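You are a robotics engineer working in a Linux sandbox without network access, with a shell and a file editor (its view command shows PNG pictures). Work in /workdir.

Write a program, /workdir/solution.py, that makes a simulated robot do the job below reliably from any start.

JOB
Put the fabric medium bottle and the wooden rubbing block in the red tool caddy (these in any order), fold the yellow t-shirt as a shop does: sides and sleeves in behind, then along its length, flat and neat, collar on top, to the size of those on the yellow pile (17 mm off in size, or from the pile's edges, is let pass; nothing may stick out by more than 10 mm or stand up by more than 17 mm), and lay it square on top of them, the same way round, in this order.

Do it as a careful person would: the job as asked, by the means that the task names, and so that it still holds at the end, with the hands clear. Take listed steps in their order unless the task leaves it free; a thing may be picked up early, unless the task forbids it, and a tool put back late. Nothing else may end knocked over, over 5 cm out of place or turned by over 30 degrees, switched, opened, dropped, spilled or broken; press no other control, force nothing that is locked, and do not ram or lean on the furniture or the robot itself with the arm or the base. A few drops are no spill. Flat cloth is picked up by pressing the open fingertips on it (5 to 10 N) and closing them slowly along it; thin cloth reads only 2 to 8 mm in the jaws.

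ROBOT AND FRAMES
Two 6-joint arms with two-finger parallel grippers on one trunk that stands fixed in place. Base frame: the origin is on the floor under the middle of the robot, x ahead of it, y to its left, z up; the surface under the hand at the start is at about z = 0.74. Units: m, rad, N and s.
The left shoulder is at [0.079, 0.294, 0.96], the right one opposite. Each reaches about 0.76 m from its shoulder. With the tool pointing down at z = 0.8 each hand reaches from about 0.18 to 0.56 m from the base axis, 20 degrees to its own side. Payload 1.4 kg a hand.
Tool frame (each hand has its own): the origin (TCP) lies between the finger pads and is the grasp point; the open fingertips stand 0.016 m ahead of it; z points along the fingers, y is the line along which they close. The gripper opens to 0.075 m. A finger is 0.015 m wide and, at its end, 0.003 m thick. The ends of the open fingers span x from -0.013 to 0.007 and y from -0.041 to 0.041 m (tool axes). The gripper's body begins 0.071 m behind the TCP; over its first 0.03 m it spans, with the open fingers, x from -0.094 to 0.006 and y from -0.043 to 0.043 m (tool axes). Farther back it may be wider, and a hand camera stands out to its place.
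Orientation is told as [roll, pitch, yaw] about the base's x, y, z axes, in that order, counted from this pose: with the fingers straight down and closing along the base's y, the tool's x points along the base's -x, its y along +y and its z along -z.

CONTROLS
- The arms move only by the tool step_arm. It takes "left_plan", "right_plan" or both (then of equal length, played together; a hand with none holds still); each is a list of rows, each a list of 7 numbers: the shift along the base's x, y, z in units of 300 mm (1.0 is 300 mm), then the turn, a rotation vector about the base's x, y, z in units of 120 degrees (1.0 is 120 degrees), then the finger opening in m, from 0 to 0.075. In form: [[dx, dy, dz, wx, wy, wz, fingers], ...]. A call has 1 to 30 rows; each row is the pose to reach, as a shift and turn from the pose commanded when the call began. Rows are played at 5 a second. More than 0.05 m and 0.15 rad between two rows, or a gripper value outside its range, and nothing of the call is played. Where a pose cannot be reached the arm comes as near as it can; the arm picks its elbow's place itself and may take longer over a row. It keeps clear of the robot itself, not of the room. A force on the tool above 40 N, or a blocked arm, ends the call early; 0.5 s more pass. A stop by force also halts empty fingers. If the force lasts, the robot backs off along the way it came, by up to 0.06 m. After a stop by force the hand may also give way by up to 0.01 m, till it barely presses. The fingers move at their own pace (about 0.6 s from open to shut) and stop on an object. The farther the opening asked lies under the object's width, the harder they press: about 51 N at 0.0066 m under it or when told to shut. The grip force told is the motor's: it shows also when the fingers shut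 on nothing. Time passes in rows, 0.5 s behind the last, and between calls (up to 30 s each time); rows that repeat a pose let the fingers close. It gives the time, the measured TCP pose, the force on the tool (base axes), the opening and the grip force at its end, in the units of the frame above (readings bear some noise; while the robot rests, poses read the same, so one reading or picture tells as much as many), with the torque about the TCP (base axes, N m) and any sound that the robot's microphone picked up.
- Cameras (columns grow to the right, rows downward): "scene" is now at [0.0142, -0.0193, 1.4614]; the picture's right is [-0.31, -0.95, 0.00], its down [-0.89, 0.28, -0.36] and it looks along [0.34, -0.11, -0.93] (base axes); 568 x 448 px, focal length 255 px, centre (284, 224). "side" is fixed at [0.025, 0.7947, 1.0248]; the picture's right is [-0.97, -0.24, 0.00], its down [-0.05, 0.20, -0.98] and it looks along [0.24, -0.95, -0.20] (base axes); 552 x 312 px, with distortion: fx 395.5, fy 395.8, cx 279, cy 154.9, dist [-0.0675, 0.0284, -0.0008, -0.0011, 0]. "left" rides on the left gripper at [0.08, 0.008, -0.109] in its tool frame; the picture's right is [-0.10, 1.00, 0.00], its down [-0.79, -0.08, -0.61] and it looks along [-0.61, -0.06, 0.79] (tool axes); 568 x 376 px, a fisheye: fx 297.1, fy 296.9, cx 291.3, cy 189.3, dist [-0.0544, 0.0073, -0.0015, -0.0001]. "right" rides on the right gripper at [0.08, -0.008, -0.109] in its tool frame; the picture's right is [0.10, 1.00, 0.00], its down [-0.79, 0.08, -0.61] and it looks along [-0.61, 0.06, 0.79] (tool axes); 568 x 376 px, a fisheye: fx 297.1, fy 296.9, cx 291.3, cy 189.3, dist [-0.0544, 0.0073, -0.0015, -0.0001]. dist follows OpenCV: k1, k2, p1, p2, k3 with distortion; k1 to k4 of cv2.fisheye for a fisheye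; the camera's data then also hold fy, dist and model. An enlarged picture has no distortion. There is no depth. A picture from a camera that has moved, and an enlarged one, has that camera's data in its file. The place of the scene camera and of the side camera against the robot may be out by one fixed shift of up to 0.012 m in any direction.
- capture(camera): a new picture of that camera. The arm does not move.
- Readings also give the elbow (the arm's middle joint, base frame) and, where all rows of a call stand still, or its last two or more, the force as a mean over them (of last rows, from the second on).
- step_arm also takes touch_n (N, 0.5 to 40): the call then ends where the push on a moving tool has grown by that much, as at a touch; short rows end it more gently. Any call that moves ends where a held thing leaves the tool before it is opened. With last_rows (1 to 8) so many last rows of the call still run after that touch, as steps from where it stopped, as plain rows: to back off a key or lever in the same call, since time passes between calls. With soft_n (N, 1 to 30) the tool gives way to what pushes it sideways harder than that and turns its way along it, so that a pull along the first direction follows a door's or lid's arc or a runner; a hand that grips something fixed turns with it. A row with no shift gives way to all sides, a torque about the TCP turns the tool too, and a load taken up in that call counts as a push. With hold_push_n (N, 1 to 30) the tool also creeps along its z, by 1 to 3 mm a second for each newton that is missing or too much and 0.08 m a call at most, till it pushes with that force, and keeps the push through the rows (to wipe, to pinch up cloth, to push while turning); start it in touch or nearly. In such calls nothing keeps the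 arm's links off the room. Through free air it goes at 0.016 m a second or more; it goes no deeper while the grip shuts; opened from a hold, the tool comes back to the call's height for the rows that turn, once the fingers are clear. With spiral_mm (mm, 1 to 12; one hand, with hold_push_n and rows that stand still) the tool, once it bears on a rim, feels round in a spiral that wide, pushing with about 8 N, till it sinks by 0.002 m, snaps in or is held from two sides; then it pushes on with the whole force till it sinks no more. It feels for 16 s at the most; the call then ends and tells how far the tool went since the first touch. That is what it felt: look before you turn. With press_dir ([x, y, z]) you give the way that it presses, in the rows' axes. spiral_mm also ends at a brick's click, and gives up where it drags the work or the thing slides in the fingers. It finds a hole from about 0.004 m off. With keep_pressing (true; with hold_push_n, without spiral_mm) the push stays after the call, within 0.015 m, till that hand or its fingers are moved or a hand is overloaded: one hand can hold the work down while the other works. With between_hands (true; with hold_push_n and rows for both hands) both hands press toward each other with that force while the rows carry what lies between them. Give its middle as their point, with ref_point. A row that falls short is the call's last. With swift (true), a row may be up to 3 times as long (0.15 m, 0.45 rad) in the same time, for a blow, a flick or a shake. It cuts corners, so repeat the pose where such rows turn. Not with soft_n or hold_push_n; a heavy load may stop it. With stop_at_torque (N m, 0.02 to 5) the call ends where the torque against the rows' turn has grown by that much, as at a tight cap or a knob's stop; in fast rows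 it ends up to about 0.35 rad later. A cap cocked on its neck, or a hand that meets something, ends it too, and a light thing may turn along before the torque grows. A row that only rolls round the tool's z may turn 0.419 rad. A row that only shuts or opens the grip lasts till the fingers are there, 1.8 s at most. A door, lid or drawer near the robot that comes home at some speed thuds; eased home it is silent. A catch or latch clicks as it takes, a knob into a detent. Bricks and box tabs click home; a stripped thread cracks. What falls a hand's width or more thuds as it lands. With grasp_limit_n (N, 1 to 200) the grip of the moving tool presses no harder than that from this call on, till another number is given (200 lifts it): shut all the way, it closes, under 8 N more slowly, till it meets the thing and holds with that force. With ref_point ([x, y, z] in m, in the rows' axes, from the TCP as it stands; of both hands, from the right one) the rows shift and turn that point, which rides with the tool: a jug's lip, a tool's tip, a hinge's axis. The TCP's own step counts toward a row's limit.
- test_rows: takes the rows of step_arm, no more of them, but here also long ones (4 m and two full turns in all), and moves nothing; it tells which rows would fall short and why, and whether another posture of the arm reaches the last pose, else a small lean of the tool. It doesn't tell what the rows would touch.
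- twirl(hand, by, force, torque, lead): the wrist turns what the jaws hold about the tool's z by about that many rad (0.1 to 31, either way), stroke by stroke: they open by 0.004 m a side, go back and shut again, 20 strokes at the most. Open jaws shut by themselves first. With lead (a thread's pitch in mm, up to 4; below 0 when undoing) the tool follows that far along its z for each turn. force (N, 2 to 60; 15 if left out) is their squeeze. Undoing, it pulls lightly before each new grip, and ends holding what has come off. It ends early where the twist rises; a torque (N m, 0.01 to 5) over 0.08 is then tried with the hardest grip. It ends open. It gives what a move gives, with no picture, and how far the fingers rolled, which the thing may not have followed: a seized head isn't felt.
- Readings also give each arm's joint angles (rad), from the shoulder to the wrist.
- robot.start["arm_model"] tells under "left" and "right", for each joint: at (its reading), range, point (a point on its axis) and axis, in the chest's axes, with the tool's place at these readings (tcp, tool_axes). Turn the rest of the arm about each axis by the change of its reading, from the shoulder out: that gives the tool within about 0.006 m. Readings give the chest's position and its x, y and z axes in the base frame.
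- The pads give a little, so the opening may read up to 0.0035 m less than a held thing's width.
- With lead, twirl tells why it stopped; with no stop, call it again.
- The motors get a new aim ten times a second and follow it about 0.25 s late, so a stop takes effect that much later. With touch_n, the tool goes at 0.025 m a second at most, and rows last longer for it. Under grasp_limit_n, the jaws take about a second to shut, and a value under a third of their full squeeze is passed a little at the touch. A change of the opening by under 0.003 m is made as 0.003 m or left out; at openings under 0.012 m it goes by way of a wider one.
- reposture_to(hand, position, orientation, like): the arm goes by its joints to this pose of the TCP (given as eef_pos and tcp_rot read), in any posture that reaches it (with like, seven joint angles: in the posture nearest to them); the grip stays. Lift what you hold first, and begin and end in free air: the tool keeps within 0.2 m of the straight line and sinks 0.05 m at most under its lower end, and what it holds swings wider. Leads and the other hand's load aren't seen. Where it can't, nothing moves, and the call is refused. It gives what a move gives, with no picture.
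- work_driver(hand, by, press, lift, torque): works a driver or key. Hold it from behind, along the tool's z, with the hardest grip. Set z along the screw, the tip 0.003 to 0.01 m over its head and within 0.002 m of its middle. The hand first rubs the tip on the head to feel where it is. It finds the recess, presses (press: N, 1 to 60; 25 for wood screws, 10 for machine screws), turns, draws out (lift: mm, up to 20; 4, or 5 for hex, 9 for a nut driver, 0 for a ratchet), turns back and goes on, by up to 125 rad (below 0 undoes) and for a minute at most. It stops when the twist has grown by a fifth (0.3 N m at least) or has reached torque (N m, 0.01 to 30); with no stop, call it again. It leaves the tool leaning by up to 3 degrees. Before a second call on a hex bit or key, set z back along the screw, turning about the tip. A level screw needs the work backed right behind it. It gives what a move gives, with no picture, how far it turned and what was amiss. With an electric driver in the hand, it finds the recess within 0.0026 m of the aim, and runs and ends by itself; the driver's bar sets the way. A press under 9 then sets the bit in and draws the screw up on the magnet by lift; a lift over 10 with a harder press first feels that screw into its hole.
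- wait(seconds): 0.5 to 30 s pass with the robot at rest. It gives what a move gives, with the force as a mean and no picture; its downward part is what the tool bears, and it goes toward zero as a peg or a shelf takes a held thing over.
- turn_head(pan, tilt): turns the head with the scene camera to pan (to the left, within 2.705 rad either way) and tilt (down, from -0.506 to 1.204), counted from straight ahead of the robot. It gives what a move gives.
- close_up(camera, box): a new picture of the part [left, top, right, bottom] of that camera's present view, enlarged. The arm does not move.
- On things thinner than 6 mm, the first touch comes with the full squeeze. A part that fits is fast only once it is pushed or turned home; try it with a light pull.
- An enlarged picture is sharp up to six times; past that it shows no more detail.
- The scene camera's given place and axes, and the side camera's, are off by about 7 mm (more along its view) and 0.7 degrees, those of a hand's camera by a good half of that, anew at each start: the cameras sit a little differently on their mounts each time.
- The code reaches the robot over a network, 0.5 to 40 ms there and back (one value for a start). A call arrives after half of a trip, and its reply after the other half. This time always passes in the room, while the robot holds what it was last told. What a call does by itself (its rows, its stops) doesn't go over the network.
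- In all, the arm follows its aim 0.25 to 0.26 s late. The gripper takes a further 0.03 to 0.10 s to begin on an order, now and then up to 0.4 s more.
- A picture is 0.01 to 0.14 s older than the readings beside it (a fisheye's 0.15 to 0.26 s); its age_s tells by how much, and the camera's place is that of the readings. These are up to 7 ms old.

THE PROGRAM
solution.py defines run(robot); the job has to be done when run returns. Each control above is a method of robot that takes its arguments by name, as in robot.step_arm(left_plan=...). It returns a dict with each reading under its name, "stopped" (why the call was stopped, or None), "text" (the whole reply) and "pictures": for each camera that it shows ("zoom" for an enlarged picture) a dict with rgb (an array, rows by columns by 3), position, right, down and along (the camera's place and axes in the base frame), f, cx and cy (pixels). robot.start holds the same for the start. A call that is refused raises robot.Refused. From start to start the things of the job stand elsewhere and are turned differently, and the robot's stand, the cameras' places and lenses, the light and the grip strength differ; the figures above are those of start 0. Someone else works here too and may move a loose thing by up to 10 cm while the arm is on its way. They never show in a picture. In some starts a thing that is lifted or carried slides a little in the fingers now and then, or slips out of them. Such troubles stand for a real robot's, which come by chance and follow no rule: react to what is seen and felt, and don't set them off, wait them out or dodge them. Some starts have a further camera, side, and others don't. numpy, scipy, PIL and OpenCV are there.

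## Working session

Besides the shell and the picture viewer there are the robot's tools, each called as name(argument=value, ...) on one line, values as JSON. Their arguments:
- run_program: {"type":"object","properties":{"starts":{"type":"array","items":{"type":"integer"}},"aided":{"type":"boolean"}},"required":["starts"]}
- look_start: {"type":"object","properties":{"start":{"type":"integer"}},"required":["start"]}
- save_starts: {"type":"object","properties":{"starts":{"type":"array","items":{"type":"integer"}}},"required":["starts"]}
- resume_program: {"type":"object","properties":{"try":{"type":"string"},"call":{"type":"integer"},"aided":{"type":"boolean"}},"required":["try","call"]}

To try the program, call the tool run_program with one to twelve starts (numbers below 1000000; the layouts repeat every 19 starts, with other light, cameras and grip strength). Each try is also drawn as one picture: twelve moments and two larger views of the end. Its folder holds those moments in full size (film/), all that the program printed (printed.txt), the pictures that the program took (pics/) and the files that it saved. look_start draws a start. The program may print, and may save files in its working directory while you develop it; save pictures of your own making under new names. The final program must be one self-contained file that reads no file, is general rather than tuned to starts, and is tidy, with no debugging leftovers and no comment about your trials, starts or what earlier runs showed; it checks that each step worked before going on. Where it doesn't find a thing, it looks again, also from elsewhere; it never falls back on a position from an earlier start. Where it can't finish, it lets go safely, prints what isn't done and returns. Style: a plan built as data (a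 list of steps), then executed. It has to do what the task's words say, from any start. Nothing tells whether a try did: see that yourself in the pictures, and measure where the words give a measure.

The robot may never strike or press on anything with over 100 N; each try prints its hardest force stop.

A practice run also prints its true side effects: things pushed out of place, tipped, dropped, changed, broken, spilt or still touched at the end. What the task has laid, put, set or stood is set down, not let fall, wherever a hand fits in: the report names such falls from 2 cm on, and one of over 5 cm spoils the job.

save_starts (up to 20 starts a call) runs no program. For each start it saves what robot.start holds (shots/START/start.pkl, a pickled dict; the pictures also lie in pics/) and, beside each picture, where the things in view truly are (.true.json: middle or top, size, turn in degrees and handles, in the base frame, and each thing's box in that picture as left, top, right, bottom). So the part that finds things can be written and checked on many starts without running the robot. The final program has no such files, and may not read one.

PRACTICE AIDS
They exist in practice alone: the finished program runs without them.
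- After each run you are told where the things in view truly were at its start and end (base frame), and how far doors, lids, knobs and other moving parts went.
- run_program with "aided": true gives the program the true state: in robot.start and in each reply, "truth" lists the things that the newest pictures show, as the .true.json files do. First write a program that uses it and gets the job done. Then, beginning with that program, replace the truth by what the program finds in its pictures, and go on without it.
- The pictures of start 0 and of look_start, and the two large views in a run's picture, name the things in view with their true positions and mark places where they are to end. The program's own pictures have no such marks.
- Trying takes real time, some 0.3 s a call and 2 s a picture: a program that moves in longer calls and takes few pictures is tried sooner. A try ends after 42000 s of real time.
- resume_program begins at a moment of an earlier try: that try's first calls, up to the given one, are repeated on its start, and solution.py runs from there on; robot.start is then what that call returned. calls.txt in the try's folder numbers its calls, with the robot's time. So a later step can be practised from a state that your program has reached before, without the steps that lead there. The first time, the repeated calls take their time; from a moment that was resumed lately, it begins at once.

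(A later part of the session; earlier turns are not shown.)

```bash
cd /workdir; cat src/d_arms.py src/e_job.py
```

```text
# ---------------------------------------------------------------- arms

SHOULDERS = {"left": np.array([0.06, 0.3, 0.96]), "right": np.array([0.06, -0.3, 0.96])}
OTHER = {"left": "right", "right": "left"}
UPPER_ARM, FOREARM, CRANK = 0.264, np.hypot(0.245, 0.06), np.arctan2(0.06, 0.245)
JOINT_LOWS = np.array([-1.536, 0.035, -1.536, 0.035, -2.059]) + 0.05
JOINT_HIGHS = np.array([2.059, 3.054, 1.536, 3.107, 2.059]) - 0.05
LEAST_SLACK = 0.022
FINGERS_DOWN = np.diag([-1.0, 1.0, -1.0])
TCP_TO_TIP = np.array([-0.003, 0.0, 0.016])
# What sticks out of a hand, in tool axes from the fingertips: the wrist, the camera, the racks and
# the heels of the fingers; and the room that each, and last the wrist's motor, needs from things.
HAND_PARTS = np.array([(-0.041, 0, -0.1823), (0.083, 0, -0.125), (-0.04, 0.08, -0.10), (-0.04, -0.08, -0.10),
                       (-0.091, 0.043, -0.087), (-0.091, -0.043, -0.087)])
PART_ROOM = np.array([0.05, 0.028, 0.02, 0.02, 0.008, 0.008, 0.046])
WRIST_MOTOR = 0.06
# The room that the upper arm, the forearm and the hand's parts need from the other arm.
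ARM_ROOM = np.array([0.085] * 4 + [0.065] + [0.075] * 5 + [0.05] + [0.075, 0.025, 0.02, 0.02, 0.012, 0.012, 0.02])
# Boxes as (least corner, greatest corner).
TABLE = (-1, -2, 0), (2, 2, TABLE_Z + 0.008)
PLATFORM = (-1, -0.46, 0), (0.178, 0.46, 0.842)
ROW_SHIFT, ROW_TURN = 0.045, 0.14
DOWNWARD = {"press_dir": [0, 0, -1]}


def lean_changes(most_yaw, most_roll):
    """Changes of (yaw, pitch, roll), the least disturbing first."""
    changes = np.stack(np.meshgrid(np.arange(-most_yaw, most_yaw + 1, 6), np.arange(-60, 61, 2),
                                   np.arange(-most_roll, most_roll + 1, 3)), -1).reshape(-1, 3)
    return changes[np.argsort(np.square(changes * [1.5, 1, 1]).sum(1), kind="stable")]


ANY_CHANGES, PINCH_CHANGES = lean_changes(12, 63), lean_changes(48, 0)
PUSH_CHANGES, CRAMPED_CHANGES = lean_changes(0, 9), lean_changes(42, 21)


def attitude(lean):
    """Tool axes for (yaw, pitch, roll). Pitch swings the fingertips ahead, roll swings them to the left."""
    yaw, pitch, roll = np.moveaxis(np.asarray(lean, float), -1, 0)
    return Rotation.from_euler("ZXY", np.stack([yaw, roll, -pitch], -1), degrees=True).as_matrix() @ FINGERS_DOWN


@dataclass(frozen=True)
class Pose:
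    """Where the fingertips are, how the hand leans and how far it is open."""
    tip: np.ndarray
    lean: np.ndarray
    opening: float

    @property
    def tcp(self):
        return self.tip - attitude(self.lean) @ TCP_TO_TIP

    def shifted(self, shift):
        return replace(self, tip=self.tip + shift)

    def opened(self, opening):
        return replace(self, opening=opening)

    def towards(self, other, part):
        return Pose(self.tip + part * (other.tip - self.tip),
                    np.add(self.lean, part * np.subtract(other.lean, self.lean)), other.opening)

    def row_to(self, other):
        turn = Rotation.from_matrix(attitude(other.lean) @ attitude(self.lean).T).as_rotvec()
        return [*(other.tcp - self.tcp) / 0.3, *turn / np.radians(120), other.opening]


PARKED = {"left": Pose(np.array([0.38, 0.42, 1.12]), (15, 60, 0), 0.045),
          "right": Pose(np.array([0.42, -0.42, 1.28]), (-15, 80, 0), 0.045)}


def arm_shape(hand, tip, axes):
    """For each set of tool axes: points along the arm, and how much more it could stretch (0 past a joint's end)."""
    parts = tip + HAND_PARTS @ axes.transpose(0, 2, 1)
    wrist = parts[:, 0] - SHOULDERS[hand]
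    azimuth = np.arctan2(wrist[:, 1], wrist[:, 0])
    turned = Rotation.from_euler("z", -azimuth[:, None]).as_matrix() @ axes @ FINGERS_DOWN
    pitch = np.arctan2(turned[:, 0, 2], turned[:, 2, 2])
    # Places in the arm's plane are complex numbers: up + outward * 1j.
    far = wrist[:, 2] + 1j * (np.hypot(wrist[:, 0], wrist[:, 1]) - 0.02) + 0.074 * np.exp(1j * pitch)
    bend = np.arccos(np.clip((abs(far) ** 2 - UPPER_ARM ** 2 - FOREARM ** 2) / (2 * UPPER_ARM * FOREARM), -1, 1))
    shoulder = np.angle(far) - np.angle(UPPER_ARM + FOREARM * np.exp(1j * bend))
    joints = np.stack([shoulder, bend + CRANK, pitch + np.pi - shoulder - bend - CRANK,
                       np.arccos(np.clip(turned[:, 1, 2], -1, 1)), np.arctan2(turned[:, 1, 0], turned[:, 1, 1])], 1)
    chain = np.hstack([np.outer(np.exp(1j * shoulder), np.linspace(0.05, UPPER_ARM, 5)),
                       far[:, None] - np.outer(np.exp(1j * (shoulder + bend + CRANK)), np.linspace(0.245, 0, 6)),
                       (far - (0.074 - 1j * WRIST_MOTOR) * np.exp(1j * pitch))[:, None]])
    outward, azimuth = chain.imag + 0.02, azimuth[:, None]
    links = SHOULDERS[hand] + np.stack([outward * np.cos(azimuth), outward * np.sin(azimuth), chain.real], -1)
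    within = ((joints > JOINT_LOWS) & (joints < JOINT_HIGHS)).all(1)
    return np.concatenate([links[:, :-1], parts, links[:, -1:]], 1), (UPPER_ARM + FOREARM - abs(far)) * within


def spaced(at, ends, pace):
    """Evenly spaced rows ({hand: pose}) from one row to another."""
    need = 0.0
    for hand, end in ends.items():
        yaw, pitch, roll = np.radians(np.abs(np.subtract(end.lean, at[hand].lean)))
        need = max(need, np.linalg.norm(end.tip - at[hand].tip) / pace, np.hypot(yaw + pitch, roll) / ROW_TURN)
    count = max(1, int(np.ceil(need - 1e-6)))
    return [{hand: at[hand].towards(end, k / count) for hand, end in ends.items()} for k in range(1, count + 1)]


class Arms:
    """Moves the hands. Poses are as the scene camera sees them; `offset` is that less what a hand reads."""

    def __init__(self, robot):
        self.robot = robot
        self.reading = robot.start
        self.obstacles = {"table": TABLE, "platform": PLATFORM}
        self.offset = {hand: np.zeros(3) for hand in HANDS}
        self.twist = {hand: np.zeros(3) for hand in HANDS}
        self.aim = {hand: self.measured(hand) for hand in HANDS}

    def width(self, hand):
        return self.reading[hand + "_width"]

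    def measured(self, hand):
        turn = Rotation.from_euler("xyz", self.reading[hand + "_tcp_rot"])
        yaw, roll, pitch = turn.as_euler("ZXY", degrees=True)
        tip = self.reading[hand + "_eef_pos"] + turn.apply(FINGERS_DOWN @ TCP_TO_TIP) + self.offset[hand]
        return Pose(tip, np.array([yaw, -pitch, roll]), min(self.width(hand), 0.075))

    def levelled(self, hand, pose):
        """The pose, rolled against the hand's present error, so that both fingertips are truly as high."""
        error = self.measured(hand).lean[2] - self.aim[hand].lean[2] + np.degrees(self.twist[hand][:2] @ unit(pose.lean[0]))
        return replace(pose, lean=pose.lean - np.clip([0, 0, error], -4, 4))

    def set_offset(self, hand, offset):
        self.aim[hand] = self.aim[hand].shifted(offset - self.offset[hand])
        self.offset[hand] = offset

    def allows(self, hand, tip, leans, other=None, margin=0.005, slack=LEAST_SLACK):
        """For each lean, whether the hand can be at tip with it, clear of things and of the other hand's pose."""
        points, spare = arm_shape(hand, tip - self.offset[hand], attitude(np.atleast_2d(leans)))
        free = spare > slack
        parts = points[:, -len(PART_ROOM):]
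        for low, high in [PLATFORM, *(np.subtract(box, self.offset[hand]) for box in self.obstacles.values())]:
            free &= (np.linalg.norm(parts - np.clip(parts, low, high), axis=2) > PART_ROOM).all(1)
        if other is not None:
            others = arm_shape(OTHER[hand], other.tip - self.offset[OTHER[hand]], attitude([other.lean]))[0][0]
            gaps = np.linalg.norm(points[free][:, :, None] - others, axis=3) - ARM_ROOM - ARM_ROOM[:, None]
            free[free] = (gaps > margin).all((1, 2))
        return free

    def posture(self, hand, pose, changes=ANY_CHANGES, **limits):
        """The pose, leaning as little otherwise as the arm needs; None if no lean will do."""
        for some in np.split(changes, [1, 100, 500, 1500, 3000, 6000]):
            if len(some):
                free = self.allows(hand, pose.tip, pose.lean + some, **limits)
                if free.any():
                    return replace(pose, lean=pose.lean + some[free.argmax()])
        return None

    def move(self, ways, pace=ROW_SHIFT):
        """Takes each hand through its list of poses, leaning as it has to. Returns whether they got through."""
        for margin in (0.005, 0.02, 0.035):
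            rows = self._route(ways, pace, margin)
            samples = [rows[k] for k in np.linspace(0, len(rows) - 1, min(len(rows), 30)).round().astype(int)]
            if "fall short" not in self.robot.test_rows(**self._plans(samples))["text"]:
                return self.play(rows)
        raise Trouble("an arm finds no clear way")

    def _route(self, ways, pace, margin):
        """The rows along the ways. Where both hands move, the left one makes room for the right one."""
        rows, at = [], self.aim
        for leg in zip(*ways.values()):
            ends = dict(zip(ways, leg))
            for row in spaced(at, ends, pace):
                for hand in sorted(row, reverse=True):
                    other = None if hand == "right" and "left" in row else {**self.aim, **row}[OTHER[hand]]
                    row[hand] = (self.posture(hand, row[hand], other=other, margin=margin)
                                 or self.posture(hand, row[hand], other=other, margin=-0.01, slack=0.008) or row[hand])
                rows.append(row)
            at = ends
        return rows

    def _plans(self, rows):
        return {hand + "_plan": [self.aim[hand].row_to(row[hand]) for row in rows] for hand in rows[0]}

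    def play(self, rows, pace=ROW_SHIFT, **options):
        """Plays rows ({hand: pose}) as they are. Returns whether they ran to their end."""
        rows = [row for at, ends in zip([self.aim] + rows, rows) for row in spaced(at, ends, pace)]
        for part in np.array_split(np.array(rows), -(-len(rows) // 30)):
            self.reading = self.robot.step_arm(**self._plans(part), **options)
            ended = self.reading["stopped"] is None and "out of reach" not in self.reading["text"]
            for hand, pose in part[-1].items():
                self.aim[hand] = pose if ended else self.measured(hand).opened(pose.opening)
                if "hold_push_n" in options:
                    sink = self.measured(hand).tip[2] - 0.006 - self.aim[hand].tip[2]
                    self.aim[hand] = self.aim[hand].shifted(sink * UP)
            if not ended:
                return False
        return True

    def settle(self, goals, keep=np.eye(3)):
        """Takes up most of the lag of the soft joints. `keep` projects out directions that must not be forced."""
        misses = {hand: keep @ (goal.tip - self.measured(hand).tip) for hand, goal in goals.items()}
        row = {hand: self.aim[hand].shifted(np.clip(0.7 * miss, -0.012, 0.012))
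               for hand, miss in misses.items() if np.linalg.norm(miss) > 0.0035}
        if row:
            self.play([row])

    def grip(self, hands, opening, **options):
        return self.play([{hand: self.aim[hand].opened(opening) for hand in hands}], **options)

    def touch_down(self, hands, force):
        """Lets the hands creep down until they press with the force. Returns whether all of them do."""
        for _ in range(6):
            heights = {hand: self.measured(hand).tip[2] for hand in hands}
            self.play([{hand: self.aim[hand] for hand in hands}] * 3, hold_push_n=force, **DOWNWARD)
            hands = [hand for hand, z in heights.items()
                     if z - self.measured(hand).tip[2] > 0.0015 or self.reading[hand + "_wrist_force"][2] < force]
            if not hands:
                break
        return not hands

    def park(self, hands=HANDS, rise=0.05):
        """Takes the hands out of the scene camera's way, where the commanded poses are set anew."""
        self.move({hand: [self.aim[hand].shifted(rise * UP), PARKED[hand]] for hand in hands})
        for hand in hands:
            turn = Rotation.from_matrix(attitude(self.aim[hand].lean) @ FINGERS_DOWN)
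            self.reading = self.robot.reposture_to(
                hand=hand, position=(self.aim[hand].tcp - self.offset[hand]).tolist(),
                orientation=turn.as_euler("xyz").tolist(), like=list(self.reading[hand + "_joint angles"]))

# ---------------------------------------------------------------- the job

class Job:
    """The robot, and what is known of the table."""

    def __init__(self, robot):
        self.robot = robot
        self.arms = Arms(robot)
        self.overview = None
        self.scene_error = np.zeros(6)
        self.table_edge = None
        self.shirt = None
        self.pile = None
        self.pile_top = None
        self.pile_home = None
        self.caddy = None
        self.things = {}

    def scene_view(self, picture):
        view = View(picture)
        return view.moved(self.scene_error, view.position)

    def look_round(self):
        self.overview = self.scene_view(self.robot.capture(camera="scene")["pictures"]["scene"])
        return self.overview

    def look(self, box):
        """An enlarged scene picture of a box on the table."""
        corners = [(x, y, z) for x in box[:2] for y in box[2:] for z in (TABLE_Z, TABLE_Z + 0.1)]
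        pixels = np.clip(self.overview.project(corners), 0, self.overview.light.shape[::-1]).astype(int)
        reply = self.robot.close_up(camera="scene", box=[*pixels.min(0).tolist(), *pixels.max(0).tolist()])
        return self.scene_view(reply["pictures"]["zoom"])

    def sight(self, hand, outline):
        """Learns where a hand truly is from how its camera sees a known outline. Returns its view if it does."""
        view = View(self.robot.capture(camera=hand)["pictures"][hand])
        view.position = view.position + self.arms.offset[hand]
        tip = self.arms.measured(hand).tip
        motion, matched = register(view, outline, tip, [0.008, 0.008, 0.006, 0.04, 0.04, 0.04])
        if matched < 160 or np.linalg.norm(motion[:3]) > 0.04:
            return None
        self.arms.set_offset(hand, self.arms.offset[hand] + motion[:3])
        self.arms.twist[hand] = motion[3:]
        return view.moved(motion, tip)

    def home_in(self, goals, outlines, rounds=3):
        """Brings the hands to their goals by sight, and returns how far each then trails its command.

        They come in from above and from the left each time, which takes up the play in the joints alike.
        """
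        arms = self.arms
        lags = {hand: np.zeros(3) for hand in goals}
        run_ups = {hand: raised(0.028 * unit(heading(goal.tip - SHOULDERS[hand]) + 90), 0.02)
                   for hand, goal in goals.items()}
        for _ in range(rounds):
            arms.move({hand: [goal.shifted(run_ups[hand] - lags[hand]), goal.shifted(-lags[hand])]
                       for hand, goal in goals.items()})
            for hand in goals:
                self.sight(hand, outlines[hand])
            lags = {hand: arms.measured(hand).tip - arms.aim[hand].tip for hand in goals}
            if all(np.linalg.norm(LEVEL @ (goal.tip - arms.measured(hand).tip)) < 0.004 for hand, goal in goals.items()):
                break
        return lags

    def avoid(self, name, points, top):
        box = box_round(points, 0.0)
        self.arms.obstacles[name] = ((box[0], box[2], 0.0), (box[1], box[3], top))

    def set_pile(self, frame, top):
        self.pile, self.pile_top = frame, top
        self.avoid("pile", frame.at(CORNERS * [FOLDED_LENGTH, FOLDED_WIDTH]), top)


def shirt_box(frame):
    return box_round(frame.place(SHIRT_OUTLINE), 0.03)


def see_print(job, near, z):
    """Looks for the print on top of the pile, first near a point, then all over the table. Also returns the view."""
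    for _ in range(3):
        box = box_round(near, 0.19)
        view = job.look(box)
        for oval in find_prints(view, box, z):
            if not is_shirts_print(job, oval) and np.linalg.norm(oval.origin - near) < 0.12:
                return oval, view
        ovals = find_prints(job.look(TABLE_AREA), TABLE_AREA, z)
        near = next((oval.at(-PRINT_ON_PILE) for oval in ovals if not is_shirts_print(job, oval)), near)
    raise Trouble("the pile is not in view")


def is_shirts_print(job, oval):
    return job.shirt is not None and np.linalg.norm(oval.origin - job.shirt.at(PRINT_ON_SHIRT)) < 0.1


def see_pile(job, near):
    """The frame of the top shirt of the pile: the origin in its middle, u toward the collar."""
    oval, view = see_print(job, near, PILE_Z)
    guess = oval.shifted(-PRINT_ON_PILE)
    return (fit_outline(view, guess, PILE_OUTLINE) or [guess])[0]


def survey(job):
    """Finds the shirt, the pile and the table's edge, and brings the cameras and the hands to agree."""
    arms = job.arms
    arms.park(rise=0.0)
    for pan, tilt in ((-0.15, 1.0), (-0.3, 1.1), (0.0, 0.9)):
        job.robot.turn_head(pan=pan, tilt=tilt)
        guess = guess_shirt(job.look_round())
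        view = guess and job.look(shirt_box(guess))
        fit = guess and fit_outline(view, guess, SHIRT_OUTLINE, tilt=0.02)
        if fit:
            break
    else:
        raise Trouble("no flat t-shirt in view")
    shirt, job.scene_error = fit
    outline = chart(view.moved(job.scene_error, view.position), shirt_box(shirt), CLOTH_Z)
    arms.move({"left": [Pose(raised(shirt.at((0.1, 0.15)), 0.88), (-30, 0, 0), 0.045)],
               "right": [Pose(raised(shirt.at((0.28, -0.13)), 0.88), (0, 20, 0), 0.045)]})
    for hand in HANDS:
        job.sight(hand, outline)
    common = np.mean(list(arms.offset.values()), 0) * [1, 1, 0]
    job.scene_error[:3] -= common
    job.shirt = Frame(shirt.origin - common[:2], shirt.angle)
    for hand in HANDS:
        arms.set_offset(hand, arms.offset[hand] - common)
    arms.park(rise=0.0)

    view = job.look_round()
    green = view.patches(view.colour("table"), TABLE_AREA, [TABLE_Z], 0.01, cell=0.002)[0]
    job.table_edge = np.percentile(green[:, 0], 0.2)
    arms.obstacles["wall"] = ((-1, -2, 0), (2, green[:, 1].min() - 0.012, 2))
    others = [patch.mean(0) for patch in cloth_patches(view, TABLE_AREA, [PILE_Z], 0.02, cell=0.003)
              if np.linalg.norm(patch.mean(0) - job.shirt.at(SHIRT_MIDDLE)) > 0.2]
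    job.pile_home = see_pile(job, (others or [job.shirt.origin])[0])
    job.set_pile(job.pile_home, PILE_Z)


# ---------------------------------------------------------------- the caddy

@dataclass(frozen=True)
class Thing:
    """Something to be put away. `place` and `set_yaws` are in the caddy's frame."""
    name: str
    find: object
    size: tuple
    height: float
    grip_height: float
    opening: float
    place: tuple
    set_yaws: tuple


BOTTLE = Thing("bottle", find_bottle, (0.04, 0.04), 0.1, 0.052, 0.075, (-0.05, 0.008), (-10, -30, 10))
BLOCK = Thing("block", find_block, (0.07, 0.042), 0.034, 0.026, 0.064, (0.032, -0.003), (12, 24, 36))
CARRY_HEIGHT = 0.06
CADDY_VIEWPOINT = (-0.05, -0.15)


def in_caddy(job, frame):
    return (abs(job.caddy.local(frame.origin)) < CADDY_SIZE / 2 - 0.015).all()


def look_for(job, thing):
    """Looks for a thing and the caddy, first where they are kept, then all over the table."""
    middle = job.shirt.at(SHIRT_MIDDLE)
    for box in ((job.table_edge - 0.01, middle[0] + 0.17, middle[1] + 0.08, middle[1] + 0.52),
                (job.table_edge - 0.01, middle[0] + 0.35, middle[1] - 0.3, middle[1] + 0.6)):
        view = job.look(box)
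        job.caddy = find_caddy(view, box) or job.caddy
        job.things = {other: other.find(view, box) for other in (BOTTLE, BLOCK)}
        if job.things[thing] and job.caddy:
            job.avoid("caddy", job.caddy.at(CORNERS * CADDY_SIZE), TABLE_Z + CADDY_HEIGHT)
            return job.things[thing]
    return None


def finger_room(job, thing, grip):
    """The least gap between the open fingers, set round `grip`, and whatever stands beside a thing."""
    fingers = grip.at([(0, side * (thing.opening / 2 + 0.003)) for side in (1, -1)])
    others = [(frame, other.size) for other, frame in job.things.items() if frame and other is not thing]
    return min(np.linalg.norm(np.maximum(abs(frame.local(fingers)) - np.divide(size, 2), 0), axis=1).min()
               for frame, size in others + [(job.caddy, CADDY_SIZE)])


def roomiest(job, thing, grip):
    """The grip, shifted sideways so that a finger beside a neighbour goes down the middle of the gap."""
    play = (thing.opening - thing.size[1]) / 2
    return grip.shifted((0, max(np.linspace(-0.005, 0.005, 11), key=lambda aside: min(
        finger_room(job, thing, grip.shifted((0, aside))), play - abs(aside)))))


def hold_pose(thing, point, floor, lean):
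    return Pose(raised(point, TABLE_Z + floor + thing.grip_height) + attitude(lean) @ TCP_TO_TIP, lean, thing.opening)


def grips(job, thing, frame):
    """The left hand's poses for taking a thing and for setting it in the caddy, with one pitch for both."""
    azimuth = heading(frame.origin - SHOULDERS["left"][:2])
    if thing is BOTTLE:
        yaws = sorted(0.7 * azimuth + np.array(sorted(range(-80, 81, 10), key=abs)),
                      key=lambda yaw: -min(finger_room(job, thing, Frame(frame.origin, yaw)), 0.025))
    else:
        yaws = [(frame.angle - azimuth + 70) % 180 + azimuth - 70]
    for yaw, pitch, set_yaw in itertools.product(yaws, sorted(range(-36, 40, 2), key=abs), thing.set_yaws):
        poses = (hold_pose(thing, roomiest(job, thing, Frame(frame.origin, yaw)).origin, 0.0, (yaw, pitch, 0)),
                 hold_pose(thing, job.caddy.at(thing.place), 0.004, (job.caddy.angle + set_yaw, pitch, 0)))
        if all(job.arms.allows("left", pose.tip, pose.lean)[0] for pose in poses):
            return poses
    raise Trouble(f"the {thing.name} is out of reach")


def left_hand_view(job):
    return job.sight("left", job.shirt.place(SHIRT_OUTLINE))


def hover_over(job, thing, frame):
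    """Brings the left hand over a thing, following it if it has been moved. Returns where it is."""
    for _ in range(3):
        take, _ = grips(job, thing, frame)
        job.arms.move({"left": [replace(take, tip=raised(take.tip, max(TABLE_Z + thing.height + 0.03, 0.825)))]})
        view = left_hand_view(job)
        seen = thing.find(view, box_round(frame.origin, 0.15)) if view else frame
        if seen is None or np.linalg.norm(seen.origin - frame.origin) < 0.025:
            return seen
        frame = seen
    return None


def holds(job, thing):
    return abs(job.arms.width("left") - thing.size[1]) < 0.011


def pick_up(job, thing, take):
    arms = job.arms
    above = take.shifted(0.048 * UP)
    arms.move({"left": [replace(take, tip=raised(take.tip, arms.aim["left"].tip[2])), above]}, 0.03)
    for _ in range(2):
        arms.settle({"left": above}, keep=LEVEL)
    sink = max(arms.measured("left").tip[2] - take.tip[2], 0.04)
    arms.play([{"left": arms.aim["left"].shifted(-sink * UP)}], pace=0.01, touch_n=12)
    if arms.measured("left").tip[2] > take.tip[2] + 0.009:
        return False
    arms.grip(["left"], 0.0, grasp_limit_n=35)
    return holds(job, thing) and arms.move({"left": [take.shifted(CARRY_HEIGHT * UP).opened(0.0)]}, 0.03)


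def set_in_caddy(job, thing, put):
    """Looks at the caddy from beside it, then lowers what the left hand holds onto its floor."""
    arms = job.arms
    above = put.shifted(CARRY_HEIGHT * UP).opened(0.0)
    if not arms.move({"left": [replace(above, tip=raised(job.caddy.at(CADDY_VIEWPOINT), above.tip[2]))]}, 0.03):
        return
    view = left_hand_view(job)
    caddy = view and find_caddy(view, box_round(job.caddy.origin, 0.25)) or job.caddy
    above = above.shifted(raised(caddy.at(thing.place) - job.caddy.at(thing.place), 0.0))
    if not arms.move({"left": [above.shifted(raised(-0.1 * caddy.axes[1], 0.0)), above]}, 0.03):
        return
    for _ in range(2):
        arms.settle({"left": above})
        arms.play([{"left": arms.aim["left"].shifted(-(CARRY_HEIGHT + 0.012) * UP)}], pace=0.008, touch_n=6)
        if arms.measured("left").tip[2] < put.tip[2] + 0.024 or not holds(job, thing):
            return
        inward = caddy.at(np.multiply(thing.place, (0.6, 0))) - caddy.at(thing.place)
        arms.play([{"left": above}, {"left": (above := above.shifted(raised(inward, 0.0)))}], pace=0.03)


def set_down_and_clear(job, hand, thing):
    """Lowers whatever the hand still holds until it is borne, opens the fingers and parks the hand."""
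    arms = job.arms
    lowest = TABLE_Z + thing.grip_height - 0.024
    if holds(job, thing) and arms.measured(hand).tip[2] > lowest + 0.036:
        arms.play([{hand: replace(arms.aim[hand], tip=raised(arms.aim[hand].tip, lowest))}], pace=0.008, touch_n=6)
    arms.grip([hand], max(0.056, arms.aim[hand].opening), grasp_limit_n=200)
    arms.park([hand], rise=max(0.88 - arms.aim[hand].tip[2], 0.0))


def put_in_caddy(job, thing):
    for _ in range(6):
        frame = look_for(job, thing)
        if frame is None:
            continue
        if in_caddy(job, frame):
            job.avoid(thing.name, frame.at(CORNERS * 0.024), TABLE_Z + thing.height + 0.004)
            return
        frame = hover_over(job, thing, frame)
        if frame:
            take, put = grips(job, thing, frame)
            if pick_up(job, thing, take):
                set_in_caddy(job, thing, put)
        set_down_and_clear(job, "left", thing)
    raise Trouble(f"the {thing.name} is not in the caddy")
```

```bash
cd /workdir; cat src/f_fold.py src/g_run.py; cat solution.py; cat dev/harness.py; ls dev runs
```

```text
# ---------------------------------------------------------------- cloth

PINCH_OPENING, PINCH_PUSH = 0.045, 5
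BOTH_PLIES, ONE_PLY = 0.0023, 0.0013
RIDGE, HOVER = 0.018, 0.062


def touching_height(pose):
    """How high the fingertips' middle is when their lowest corner is on the cloth."""
    return CLOTH_Z + np.abs(np.sin(np.radians(pose.lean[1:]))) @ [0.01, pose.opening / 2]


def pinch_pose(job, hand, point, yaw, pitch, **limits):
    pose = Pose(raised(point, CLOTH_Z + 0.005), np.array([yaw, pitch, 0]), PINCH_OPENING)
    return job.arms.posture(hand, pose, PINCH_CHANGES, **limits)


def pinch(job, places, outline, least=BOTH_PLIES):
    """Presses the open fingertips on the cloth and closes them along it.

    places gives each hand's (point, yaw, pitch); outline is cloth for the hands' cameras to go by.
    """
    arms = job.arms

    def poses(height, widening):
        found = {hand: pinch_pose(job, hand, *place) or pinch_pose(job, hand, *place, slack=0.012)
                 for hand, place in places.items()}
        if None in found.values():
            raise Trouble("the shirt is out of reach")
        return {hand: pose.shifted(height * UP).opened(pose.opening + widening) for hand, pose in found.items()}

    for attempt in range(4):
        lags = job.home_in(poses(HOVER, 0.005 * attempt), dict.fromkeys(places, outline), 1 if attempt else 3)
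        low = poses(0.012, 0.005 * attempt)
        arms.play([{hand: arms.levelled(hand, pose).shifted(-lags[hand]) for hand, pose in low.items()}], pace=0.02)
        if arms.touch_down(places, PINCH_PUSH):
            for hand, pose in low.items():
                error = touching_height(pose) - arms.measured(hand).tip[2]
                arms.set_offset(hand, arms.offset[hand] + np.clip(error, -0.02, 0.02) * UP)
        arms.grip(places, 0.0, hold_push_n=PINCH_PUSH, **DOWNWARD)
        places = {hand: place for hand, place in places.items()
                  if not (least if attempt < 2 else ONE_PLY) <= arms.width(hand) < 0.016}
        if not places:
            return
        arms.play([{hand: arms.aim[hand].shifted(0.01 * UP).opened(low[hand].opening) for hand in places}])
    raise Trouble("the fingers get no hold on the shirt")


def carry_cloth(job, ways, pace):
    if not job.arms.move(ways, pace):
        raise Trouble("an arm was stopped while it carried the shirt")
    if min(map(job.arms.width, ways)) < 0.001:
        raise Trouble("the shirt slipped out of the fingers")


def let_go(job, outward):
    """Opens the fingers so that they wipe the pinched ridge outward, and takes the hands away."""
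    arms, outward = job.arms, raised(outward, 0.0)
    arms.move({hand: [arms.aim[hand].shifted(0.008 * outward).opened(0.024)] for hand in HANDS})
    arms.move({hand: [arms.aim[hand].shifted(0.008 * outward + 0.03 * UP)] for hand in HANDS}, pace=0.02)
    arms.park(rise=0.06)


# ---------------------------------------------------------------- the sides

HEM_POINT, SHOULDER_POINT = np.array([0.028, 0.092]), np.array([0.392, 0.092])
NEAREST_HEM, STRIP_ANGLE, STRIP_Y = 0.24, -5.0, 0.02
TAUT = 0.012
# The way of the held line as (distance to the right of where it ends, height): hanging free, down to
# the right so that the right side lies face down, and back over it so that the left side goes under.
ZIGZAG = [(0.0, 0.355)] * 4 + [(0.066, 0.312), (0.217, 0.166), (0.184, 0.166), (0.068, 0.052), (RIDGE, 0.012)]


def locate_shirt(job, guess, outline):
    for _ in range(2):
        view = job.look(shirt_box(guess))
        fit = fit_outline(view, guess, outline)
        if fit:
            return fit[0], chart(view, shirt_box(fit[0]), CLOTH_Z)
        guess = guess_shirt(job.look_round()) or guess
    raise Trouble("the shirt does not lie flat where it can be seen")


def take_hem(job):
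    """Pinches the left fold line at the hem, and draws the shirt in till the right hand reaches its other end."""
    arms = job.arms
    shirt, outline = locate_shirt(job, job.shirt, SHIRT_OUTLINE)
    pinch(job, {"left": (shirt.at(HEM_POINT), shirt.angle, 0)}, outline)
    draw = (HEM_POINT - SHIRT_MIDDLE) / np.linalg.norm(HEM_POINT - SHIRT_MIDDLE)
    for pull in np.arange(0, 0.16, 0.005):
        job.shirt = shirt.shifted(pull * draw)
        right = pinch_pose(job, "right", job.shirt.at(SHOULDER_POINT), shirt.angle, 25, slack=0.035)
        if job.shirt.origin[0] < 0.212 or (right and right.lean[1] < 34):
            break
    hem = arms.measured("left").tip + raised(job.shirt.origin - shirt.origin, 0.008)
    left = Pose(hem, np.array([*arms.aim["left"].lean[:2], -10]), 0.0)
    right = pinch_pose(job, "right", job.shirt.at(SHOULDER_POINT), shirt.angle, 25)
    carry_cloth(job, {"left": [arms.posture("left", left, other=right, margin=0.025) or left]}, 0.02)


def take_shoulder(job):
    job.shirt, outline = locate_shirt(job, job.shirt, SHIRT_OUTLINE[SHIRT_OUTLINE[:, 0] > 0.24])
    pinch(job, {"right": (job.shirt.at(SHOULDER_POINT), job.shirt.angle, 25)}, outline)


def fold_sides(job):
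    """Lifts the shirt by the held line and lays it down in a zigzag, which puts both sides in behind."""
    arms = job.arms
    y = min(STRIP_Y, arms.obstacles["caddy"][0][1] - 0.015)
    crease = Frame(np.array([np.clip(job.table_edge, NEAREST_HEM, NEAREST_HEM + 0.015), y]), STRIP_ANGLE)
    held = {hand: arms.measured(hand) for hand in HANDS}
    line = held["right"].tip - held["left"].tip
    ways = {}
    for hand, u in (("left", -TAUT / 2), ("right", np.linalg.norm(line) + TAUT / 2)):
        lean = np.array([arms.aim[hand].lean[0] + crease.angle - heading(line), arms.aim[hand].lean[1], 0])
        ways[hand] = [replace(arms.aim[hand], tip=held[hand].tip + 0.04 * UP)]
        ways[hand] += [Pose(raised(crease.at((HEM_POINT[0] + u, -aside)), CLOTH_Z + height), lean, 0.0)
                       for aside, height in ZIGZAG]
    carry_cloth(job, ways, pace=0.025)
    across = raised(crease.axes[1], 0.0)
    arms.settle({hand: way[-1] for hand, way in ways.items()}, keep=np.outer(across, across))
    let_go(job, crease.axes[1])
    job.shirt = crease.shifted((0, -FOLDED_WIDTH / 2))


def shirt_points(job):
    """The points that the partly folded shirt covers, and its edges in space."""
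    box = box_round(job.shirt.at(SHIRT_MIDDLE + CORNERS * [0.45, FOLDED_WIDTH]), 0.06)
    for _ in range(2):
        view = job.look(box)
        patches = cloth_patches(view, box, [CLOTH_Z + 0.004], 0.04)
        if patches:
            points = min(patches, key=lambda patch: np.linalg.norm(patch.mean(0) - job.shirt.at(SHIRT_MIDDLE)))
            inside, outline = cKDTree(points[::7]), []
            for z, inner in ((CLOTH_Z + 0.004, False), (CLOTH_Z + 0.011, True)):
                edges = chart(view, box, z)
                cover = inside.query_ball_point(edges[:, :2], 0.01, return_length=True)
                outline.append(edges[(cover > 0) & ((cover > 36) == inner)])
            return points, np.vstack(outline)
        box = TABLE_AREA
    raise Trouble("the shirt is not in view")


def side_line(frame, points, side):
    """A frame along the left (1) or right (-1) edge of the shirt, and how far the edge strays from it."""
    u, v = frame.local(points).T
    stations = np.arange(0.06, 0.39, 0.01)
    edge = np.array([side * np.max(side * v[abs(u - station) < 0.002], initial=-1.0) for station in stations])
    slope, offset = np.polyfit(stations, edge, 1)
    stray = np.abs(edge - offset - slope * stations).max()
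    return Frame(frame.at((0, offset)), frame.angle + np.degrees(np.arctan(slope))), stray


def measure_strip(job):
    """The frame of the side-folded shirt (origin at the collar's tips), its width and its edges."""
    points, outline = shirt_points(job)
    left, right = (side_line(job.shirt, points, side)[0] for side in (1, -1))
    job.shirt = Frame((left.origin + right.origin) / 2, (left.angle + right.angle) / 2)
    width = np.linalg.norm(left.at(SHIRT_MIDDLE) - right.at(SHIRT_MIDDLE))
    u, v = job.shirt.local(points).T
    collar = np.mean([u[(side * v > 0) & (side * v < 0.07)].max() for side in (1, -1)])
    return job.shirt.shifted((collar, 0)), width, outline


# ---------------------------------------------------------------- the pile

# How the right hand may be held to push the pile from its left (1) or right (-1) side, as (yaw, pitch).
PUSH_LEANS = {1: [(90, -12), (-90, 44)], -1: [(-90, 0)]}
PUSH_GAP, PUSH_DOWN = 0.02, 4


def stroke(job, goal, side, lean, changes, nearer):
    """The right hand's poses, as far as it reaches, for pushing the pile to goal, and where the pile then is.

    Where the hand has to turn or roll, its fingers close up, so that both tips stay near the pile's foot.
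    """
    pile, poses, reached = job.pile, [], job.pile
    way = pile.local(goal.origin)
    contact = (-nearer or -0.055 * np.clip(way[0] / max(abs(way[1]), 0.01), -0.5, 0.5), side * FOLDED_WIDTH / 2)
    frames = [pile.shifted((0, side * PUSH_GAP))] + [
        Frame(pile.at(part * way), pile.angle + part * (goal.angle - pile.angle))
        for part in np.linspace(0, 1, 2 + int(abs(way[1]) / 0.015))]
    for frame in frames:
        job.set_pile(frame if poses else pile, job.pile_top)
        square = Pose(raised(frame.at(contact), TABLE_Z + 0.01), np.array([frame.angle + lean[0], lean[1], 0]), 0.075)
        pose = job.arms.posture("right", square, changes, slack=0.016)
        if pose is None:
            break
        askew = np.sin(np.radians(abs(pose.lean - square.lean)[::2].max()))
        poses.append(pose.opened(min(0.075, 0.011 / max(askew, 0.01))))
        reached = job.pile
    job.set_pile(pile, job.pile_top)
    return poses, reached


def push_pile(job, goal, side):
    """Slides the pile toward goal with the fingertips on the table against its foot. Returns whether the hand could."""
    arms = job.arms
    changes = [PUSH_CHANGES, CRAMPED_CHANGES] if side < 0 else [PUSH_CHANGES[:9]]
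    for nearer in (0.0, 0.015, 0.03, 0.045):
        poses, end = max((stroke(job, goal, side, *way, nearer) for way in itertools.product(PUSH_LEANS[side], changes)),
                         key=lambda found: len(found[0]))
        if len(poses) > 2:
            break
        goal = job.pile.shifted((0, -side * 0.06))
    else:
        return False
    arms.move({"right": [poses[0].shifted(raised((0, 0.02), 0.085))]})
    if side < 0:
        job.sight("right", job.pile.place(PILE_OUTLINE))
    arms.move({"right": [poses[0].shifted(0.055 * UP)]}, pace=0.015)
    arms.settle({"right": poses[0]}, keep=LEVEL)
    arms.play([{"right": replace(poses[0], tip=arms.aim["right"].tip - 0.045 * UP)}], pace=0.012)
    if arms.touch_down(["right"], PINCH_PUSH) and arms.measured("right").tip[2] < TABLE_Z + 0.03:
        level = arms.aim["right"].tip[2] - poses[0].tip[2]
        arms.play([{"right": pose.shifted(level * UP)} for pose in poses[1:]], hold_push_n=PUSH_DOWN, **DOWNWARD)
        job.set_pile(end, job.pile_top)
        arms.play([{"right": arms.aim["right"].shifted(raised(0.02 * side * end.axes[1], 0.012))}])
    arms.park(["right"], rise=0.09)
    return True


def fetch_pile(job):
    """Slides the pile up beside the shirt."""
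    _, width, _ = measure_strip(job)
    for _ in range(4):
        job.set_pile(see_pile(job, job.pile.origin), PILE_Z)
        goal = Frame(np.array([max(0.37, job.table_edge + 0.085), 0.0]), np.clip(job.pile.angle, 0, 8))
        overlap = job.shirt.local(goal.at(CORNERS * [FOLDED_LENGTH, FOLDED_WIDTH]))[:, 1].max() + width / 2
        goal = Frame(goal.origin - (0, overlap + 0.03), goal.angle)
        if job.pile.origin[1] > goal.origin[1] - 0.025:
            return
        if not push_pile(job, goal, -1):
            break
    raise Trouble("the pile does not come within reach of both hands")


# The last fold: how far it lies from the collar, and how far each pinch is from the middle line.
FOLD_FROM_COLLAR, PINCH_ASIDE = 0.24, 0.045
# The way of the held fold as (place along the pile, height over it).
LAYING = [(0.12, 0.235)] * 4 + [(0.12, 0.205), (-0.07, 0.052), (-0.108, 0.028)]
# How the hands are held for it, as (yaw, pitch): leaning apart, with their bodies side by side.
FOLD_LEANS = {"left": (-98, 38), "right": (78, 36)}


def fold_onto_pile(job):
    """Lifts the shirt by its middle, so that it hangs doubled, and lays it on the pile, collar first."""
    arms, pile = job.arms, job.pile
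    strip, width, outline = measure_strip(job)

    def over_pile(hand, u, v, height, opening=0.0):
        return Pose(raised(pile.at((u, v)), PILE_Z + height), np.array([*FOLD_LEANS[hand], 0]), opening)

    at_strip = dict(arms.offset)
    lags = job.home_in({hand: over_pile(hand, -0.1, side * (PINCH_ASIDE + 0.01), HOVER, 0.06) for hand, side in SIDES.items()},
                       {hand: pile.place(PILE_FROM[side]) for hand, side in SIDES.items()}, rounds=1)
    at_pile = dict(arms.offset)
    for hand in HANDS:
        arms.set_offset(hand, at_strip[hand])

    pinch(job, {hand: (strip.at((-FOLD_FROM_COLLAR, side * PINCH_ASIDE)), *FOLD_LEANS[hand])
                for hand, side in SIDES.items()}, outline)
    held = {hand: arms.measured(hand) for hand in HANDS}
    print("held", {hand: strip.local(held[hand].tip) for hand in HANDS}, arms.offset, at_pile, lags)
    carry_cloth(job, {hand: [replace(arms.aim[hand], tip=held[hand].tip + 0.268 * UP)] for hand in HANDS}, 0.025)
    job.hook("lifted")
    ways = {}
    for hand, side in SIDES.items():
        arms.set_offset(hand, at_pile[hand])
        u, v = strip.local(held[hand].tip) + (FOLD_FROM_COLLAR, side * 0.003)
        ways[hand] = [over_pile(hand, u + along, v, height).shifted(-lags[hand]) for along, height in LAYING]
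    carry_cloth(job, ways, 0.022)
    job.hook("laid")
    let_go(job, -pile.axes[0])
    job.shirt = None
    job.set_pile(pile, PILE_Z + 0.025)


def return_pile(job):
    """Pushes the pile back to its place, following it by the print of the shirt that now lies on top."""
    home = job.pile_home
    marker, _ = see_print(job, job.pile.origin, job.pile_top)
    slip, twist = marker.local(job.pile.origin), job.pile.angle - marker.angle
    for _ in range(4):
        if home.local(job.pile.origin)[1] < 0.01 or not push_pile(job, home, 1):
            break
        marker, _ = see_print(job, job.pile.origin, job.pile_top)
        job.set_pile(Frame(marker.at(slip), marker.angle + twist), job.pile_top)
    if np.linalg.norm(home.local(job.pile.origin)) > 0.04:
        raise Trouble("the pile is not back in its place")


# ---------------------------------------------------------------- the plan

PLAN = [
    ("look over the table", survey),
    ("put the bottle in the caddy", put_in_caddy, BOTTLE),
    ("put the block in the caddy", put_in_caddy, BLOCK),
    ("take the shirt by the hem", take_hem),
    ("take the shirt by the shoulder", take_shoulder),
    ("fold the sides and sleeves in behind", fold_sides),
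    ("draw the pile within reach of both hands", fetch_pile),
    ("fold the shirt along its length and lay it on the pile", fold_onto_pile),
    ("slide the pile back to its place", return_pile),
]


def run(robot):
    job = Job(robot)
    for number, (name, action, *arguments) in enumerate(PLAN):
        try:
            action(job, *arguments)
        except (Trouble, robot.Refused) as trouble:
            print(f"Stopped: {trouble}. Not done: " + "; ".join(step[0] for step in PLAN[number:]) + ".")
            return
    print("Done.")
import sys; sys.path.insert(0,'/workdir/dev')
from harness import *
M.PINCH_ASIDE={4:.04,10:.05,0:.055}.get(START,.045)
def hook(job,tag):
    spy=job.robot; log('HOOK',tag)
    if 'side' in spy.start['pictures']: spy.capture(camera='side')
    job.look((0.15,0.65,-0.5,0.1)); truth(spy,tag)
M.Job.hook=hook
def after(k,job,spy):
    if k in(5,7,8):
        job.look((0.17,0.75,-0.8,0.1) if k==8 else (0.17,0.75,-0.5,0.1)); truth(spy,'after%d'%k)
        if k==7:
            job.look(M.box_round(job.pile.origin,.17))
            if 'side' in spy.start['pictures']: spy.capture(camera='side')
def run(robot): drive(robot,after=after)
"""dev wrapper: logs every call, pickles the job after each step, can resume."""
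import sys,os,re,time,pickle,builtins,traceback,shutil,inspect
import numpy as np
sys.path.insert(0,'/workdir')
shutil.copy('/workdir/main.py','main_used.py')
import main as M
np.set_printoptions(precision=4,suppress=True,linewidth=200)
LOG=open('log.txt','a',buffering=1)
def log(*a): builtins.print(*a,file=LOG)
M.print=log
START=int(re.findall(r'start(\d+)',os.getcwd())[0])
class Spy:
    def __init__(s,robot): s.r=robot; s.Refused=robot.Refused; s.start=robot.start; s.n=0; s.t0=time.time(); s.job=None; s.T={}; s.pend=None; s.note(robot.start)
    def note(s,r):
        for t in r.get('truth') or []:
            n=t['name']
            if 'folded' in n: n='pile' if t['centre'][2]>0.76 else 'pile0'
            s.T[n]=t
    def flush(s):
        if s.pend:
            tag,hs,r=s.pend; s.pend=None; a=s.job.arms
            for h in hs:
                m=a.measured(h)
                log(f"{tag} {h[0].upper()} p={m.tip} e={np.round((m.tip-a.aim[h].tip)*1000).astype(int)} lean={np.round(m.lean).astype(int)} F={r[h+'_wrist_force']} w={r[h+'_width']} g={r[h+'_gripper_force']}")
            extra=[t for t in r['text'].split('\n') if not t.startswith(('clock','left_','right_','chest','head')) and 'joints allow' not in t and not t.startswith('stops so far')]
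            if extra or r['stopped']: log('    !',r['stopped'],extra)
    def __getattr__(s,name):
        f=getattr(s.r,name)
        def g(**kw):
            s.flush()
            r=f(**kw); s.n+=1; s.note(r)
            st=[x.function for x in inspect.stack(0) if x.filename.endswith('main.py') and x.function not in('play','<genexpr>','<dictcomp>')]
            tag=f"#{s.n} t={r.get('clock')} rt={time.time()-s.t0:.0f} {'<'.join(st[:2])}"
            if name=='step_arm':
                hs=[h for h in M.HANDS if h+'_plan' in kw]; s.pend=(tag+f" n={len(kw[hs[0]+'_plan'])}",hs,r)
            elif name=='test_rows':
                if 'fall short' in r['text']: log(tag,'TEST',r['text'][:300])
            else: log(tag,name,kw)
            return r
        return g
def wrap(name):
    f=getattr(M,name)
    def g(*a,**k):
        r=f(*a,**k)
        d=r
        if name=='measure_strip': d=r[:2]
        log('   >',name,d); return r
    setattr(M,name,g)
for n in 'register see_pile find_caddy side_line measure_strip look_for hover_over'.split():
    if hasattr(M,n): wrap(n)
def truth(spy,tag=''):
    for k in('yellow t-shirt','pile','pile0'):
        if k in spy.T: log('TRUTH',tag,k,{a:b for a,b in spy.T[k].items() if a not in('name','box','size','foot_top_z')})
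def drive(robot,steps=None,resume=None,after=None):
    spy=Spy(robot); job=M.Job(spy); spy.job=job
    if resume:
        d=pickle.load(open(resume,'rb')); spy.n=d.pop('n'); job.__dict__.update(d); job.robot=spy; job.arms.robot=spy
    for k,(name,action,*args) in enumerate(M.PLAN):
        if steps is not None and k not in steps: continue
        log('=====',k,name)
        try: action(job,*args)
        except Exception as e:
            spy.flush(); log('FAILED',traceback.format_exc()); print('FAILED at',k,repr(e))
            try:
                job.arms.grip(M.HANDS,0.03); job.arms.park(); job.look((0.17,0.75,-0.5,0.2)); truth(spy)
            except Exception: log(traceback.format_exc())
            return job
        spy.flush(); log('offsets',job.arms.offset); truth(spy,'(last seen)')
        job.robot=job.arms.robot=None
        pickle.dump(dict(job.__dict__,n=spy.n),open(f'state{k}.pkl','wb')); job.robot=job.arms.robot=spy
        log('saved',k,'at call',spy.n)
        if after: after(k,job,spy)
    return job
dev:
__pycache__
an1.py
an10.py
an11.py
an12.py
an13.py
an14.py
an15.py
an16.py
an17.py
an2.py
an20.py
an21.py
an22.py
an23.py
an24.py
an25.py
an3.py
an4.py
an5.py
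an6.py
an7.py
an8.py
an9.py
build.sh
cam.py
dry.py
dry_stubs.py
errs.pkl
grid.py
harness.py
kin.py
kin0.py
kv.py
lg.sh
lib.py
m_a.png
m_b.png
main_018.py
mock.py
mont.py
see.py
sheet.py
sol019.py
src_old
t.png
zo.py

runs:
002_start1
003_start0
004_start0
005_start0
005_start1
005_start2
005_start3
005_start4
005_start5
005_start6
005_start7
005_start8
005_start9
006_start0
006_start2
006_start21
006_start23
006_start4
006_start42
007_start0
007_start10
007_start2
007_start21
007_start23
007_start4
008_start10
009_start10
010_start10
011_start1
011_start10
011_start20
011_start25
011_start3
011_start6
012_start0
012_start1
012_start2
012_start3
013_start0
013_start10
013_start18
013_start2
013_start4
013_start7
014_start10
014_start17
014_start18
014_start2
014_start4
014_start7
015_start10
015_start105
015_start29
015_start48
015_start67
015_start86
016_start10
016_start17
016_start18
016_start2
016_start4
016_start9
017_start10
017_start17
017_start18
017_start2
017_start4
017_start9
018_start1
018_start11
018_start12
018_start13
018_start14
018_start15
018_start16
018_start17
018_start33
018_start36
018_start4
018_start8
019_start0
019_start10
019_start14
019_start17
019_start4
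019_start9
020_start14
021_start0
021_start10
021_start14
021_start17
021_start4
021_start9
```

View /workdir/start0/pics/000_scene.png

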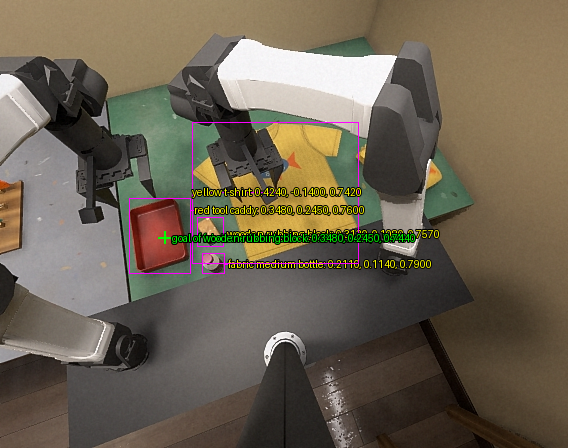

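View /workdir/start0/pics/000_side.png

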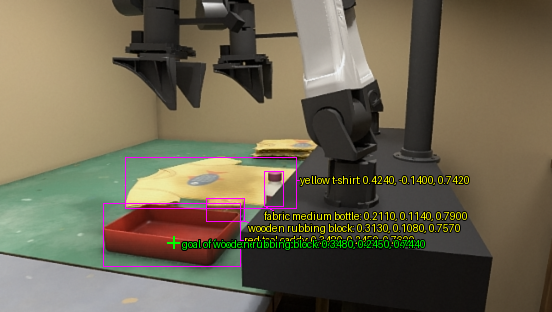

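```bash
cd /workdir; ls runs/021_start10 runs/021_start10/pics runs/021_start10/film; cat runs/021_start10/printed.txt | head -50; ls shots | head -40; nproc; free -g
```

```text
runs/021_start10:
calls.txt
film
film.png
log.txt
main_used.py
pics
printed.txt
solution.py
state0.pkl
state1.pkl
state2.pkl
state3.pkl
state4.pkl
state5.pkl
state6.pkl
state7.pkl

runs/021_start10/film:
00_0s.png
01_11s.png
02_32s.png
03_51s.png
04_77s.png
05_96s.png
06_118s.png
07_147s.png
08_191s.png
09_225s.png
10_288s.png
11_335s.png

runs/021_start10/pics:
000_left.json
000_left.png
000_right.json
000_right.png
000_scene.json
000_scene.png
000_side.json
000_side.png
007_scene.json
007_scene.png
008_zoom.json
008_zoom.png
011_left.json
011_left.png
012_right.json
012_right.png
018_scene.json
018_scene.png
019_zoom.json
019_zoom.png
020_zoom.json
020_zoom.png
023_left.json
023_left.png
035_left.json
035_left.png
046_zoom.json
046_zoom.png
049_left.json
049_left.png
061_left.json
061_left.png
071_zoom.json
071_zoom.png
072_zoom.json
072_zoom.png
075_left.json
075_left.png
088_left.json
088_left.png
098_zoom.json
098_zoom.png
099_zoom.json
099_zoom.png
103_left.json
103_left.png
106_left.json
106_left.png
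109_left.json
109_left.png
118_zoom.json
118_zoom.png
122_right.json
122_right.png
125_right.json
125_right.png
129_right.json
129_right.png
150_zoom.json
150_zoom.png
151_zoom.json
151_zoom.png
152_zoom.json
152_zoom.png
156_right.json
156_right.png
170_zoom.json
170_zoom.png
171_zoom.json
171_zoom.png
172_zoom.json
172_zoom.png
176_right.json
176_right.png
189_zoom.json
189_zoom.png
190_zoom.json
190_zoom.png
191_zoom.json
191_zoom.png
194_right.json
194_right.png
208_zoom.json
208_zoom.png
209_zoom.json
209_zoom.png
210_zoom.json
210_zoom.png
211_zoom.json
211_zoom.png
214_left.json
214_left.png
215_right.json
215_right.png
218_left.json
218_left.png
220_right.json
220_right.png
223_left.json
223_left.png
224_right.json
224_right.png
227_left.json
227_left.png
228_right.json
228_right.png
238_side.json
238_side.png
239_zoom.json
239_zoom.png
244_side.json
244_side.png
245_zoom.json
245_zoom.png
254_zoom.json
254_zoom.png
255_zoom.json
255_zoom.png
256_side.json
256_side.png
257_zoom.json
257_zoom.png
269_zoom.json
269_zoom.png
281_zoom.json
281_zoom.png
300_zoom.json
300_zoom.png
316_zoom.json
316_zoom.png
322_zoom.json
322_zoom.png
FAILED at 8 Trouble('the pile is not back in its place')
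0
1
10
11
12
13
14
15
16
17
18
2
3
4
5
6
7
8
9
2
               total        used        free      shared  buff/cache   available
Mem:               3           0           3           0           0           3
Swap:              0           0           0
```

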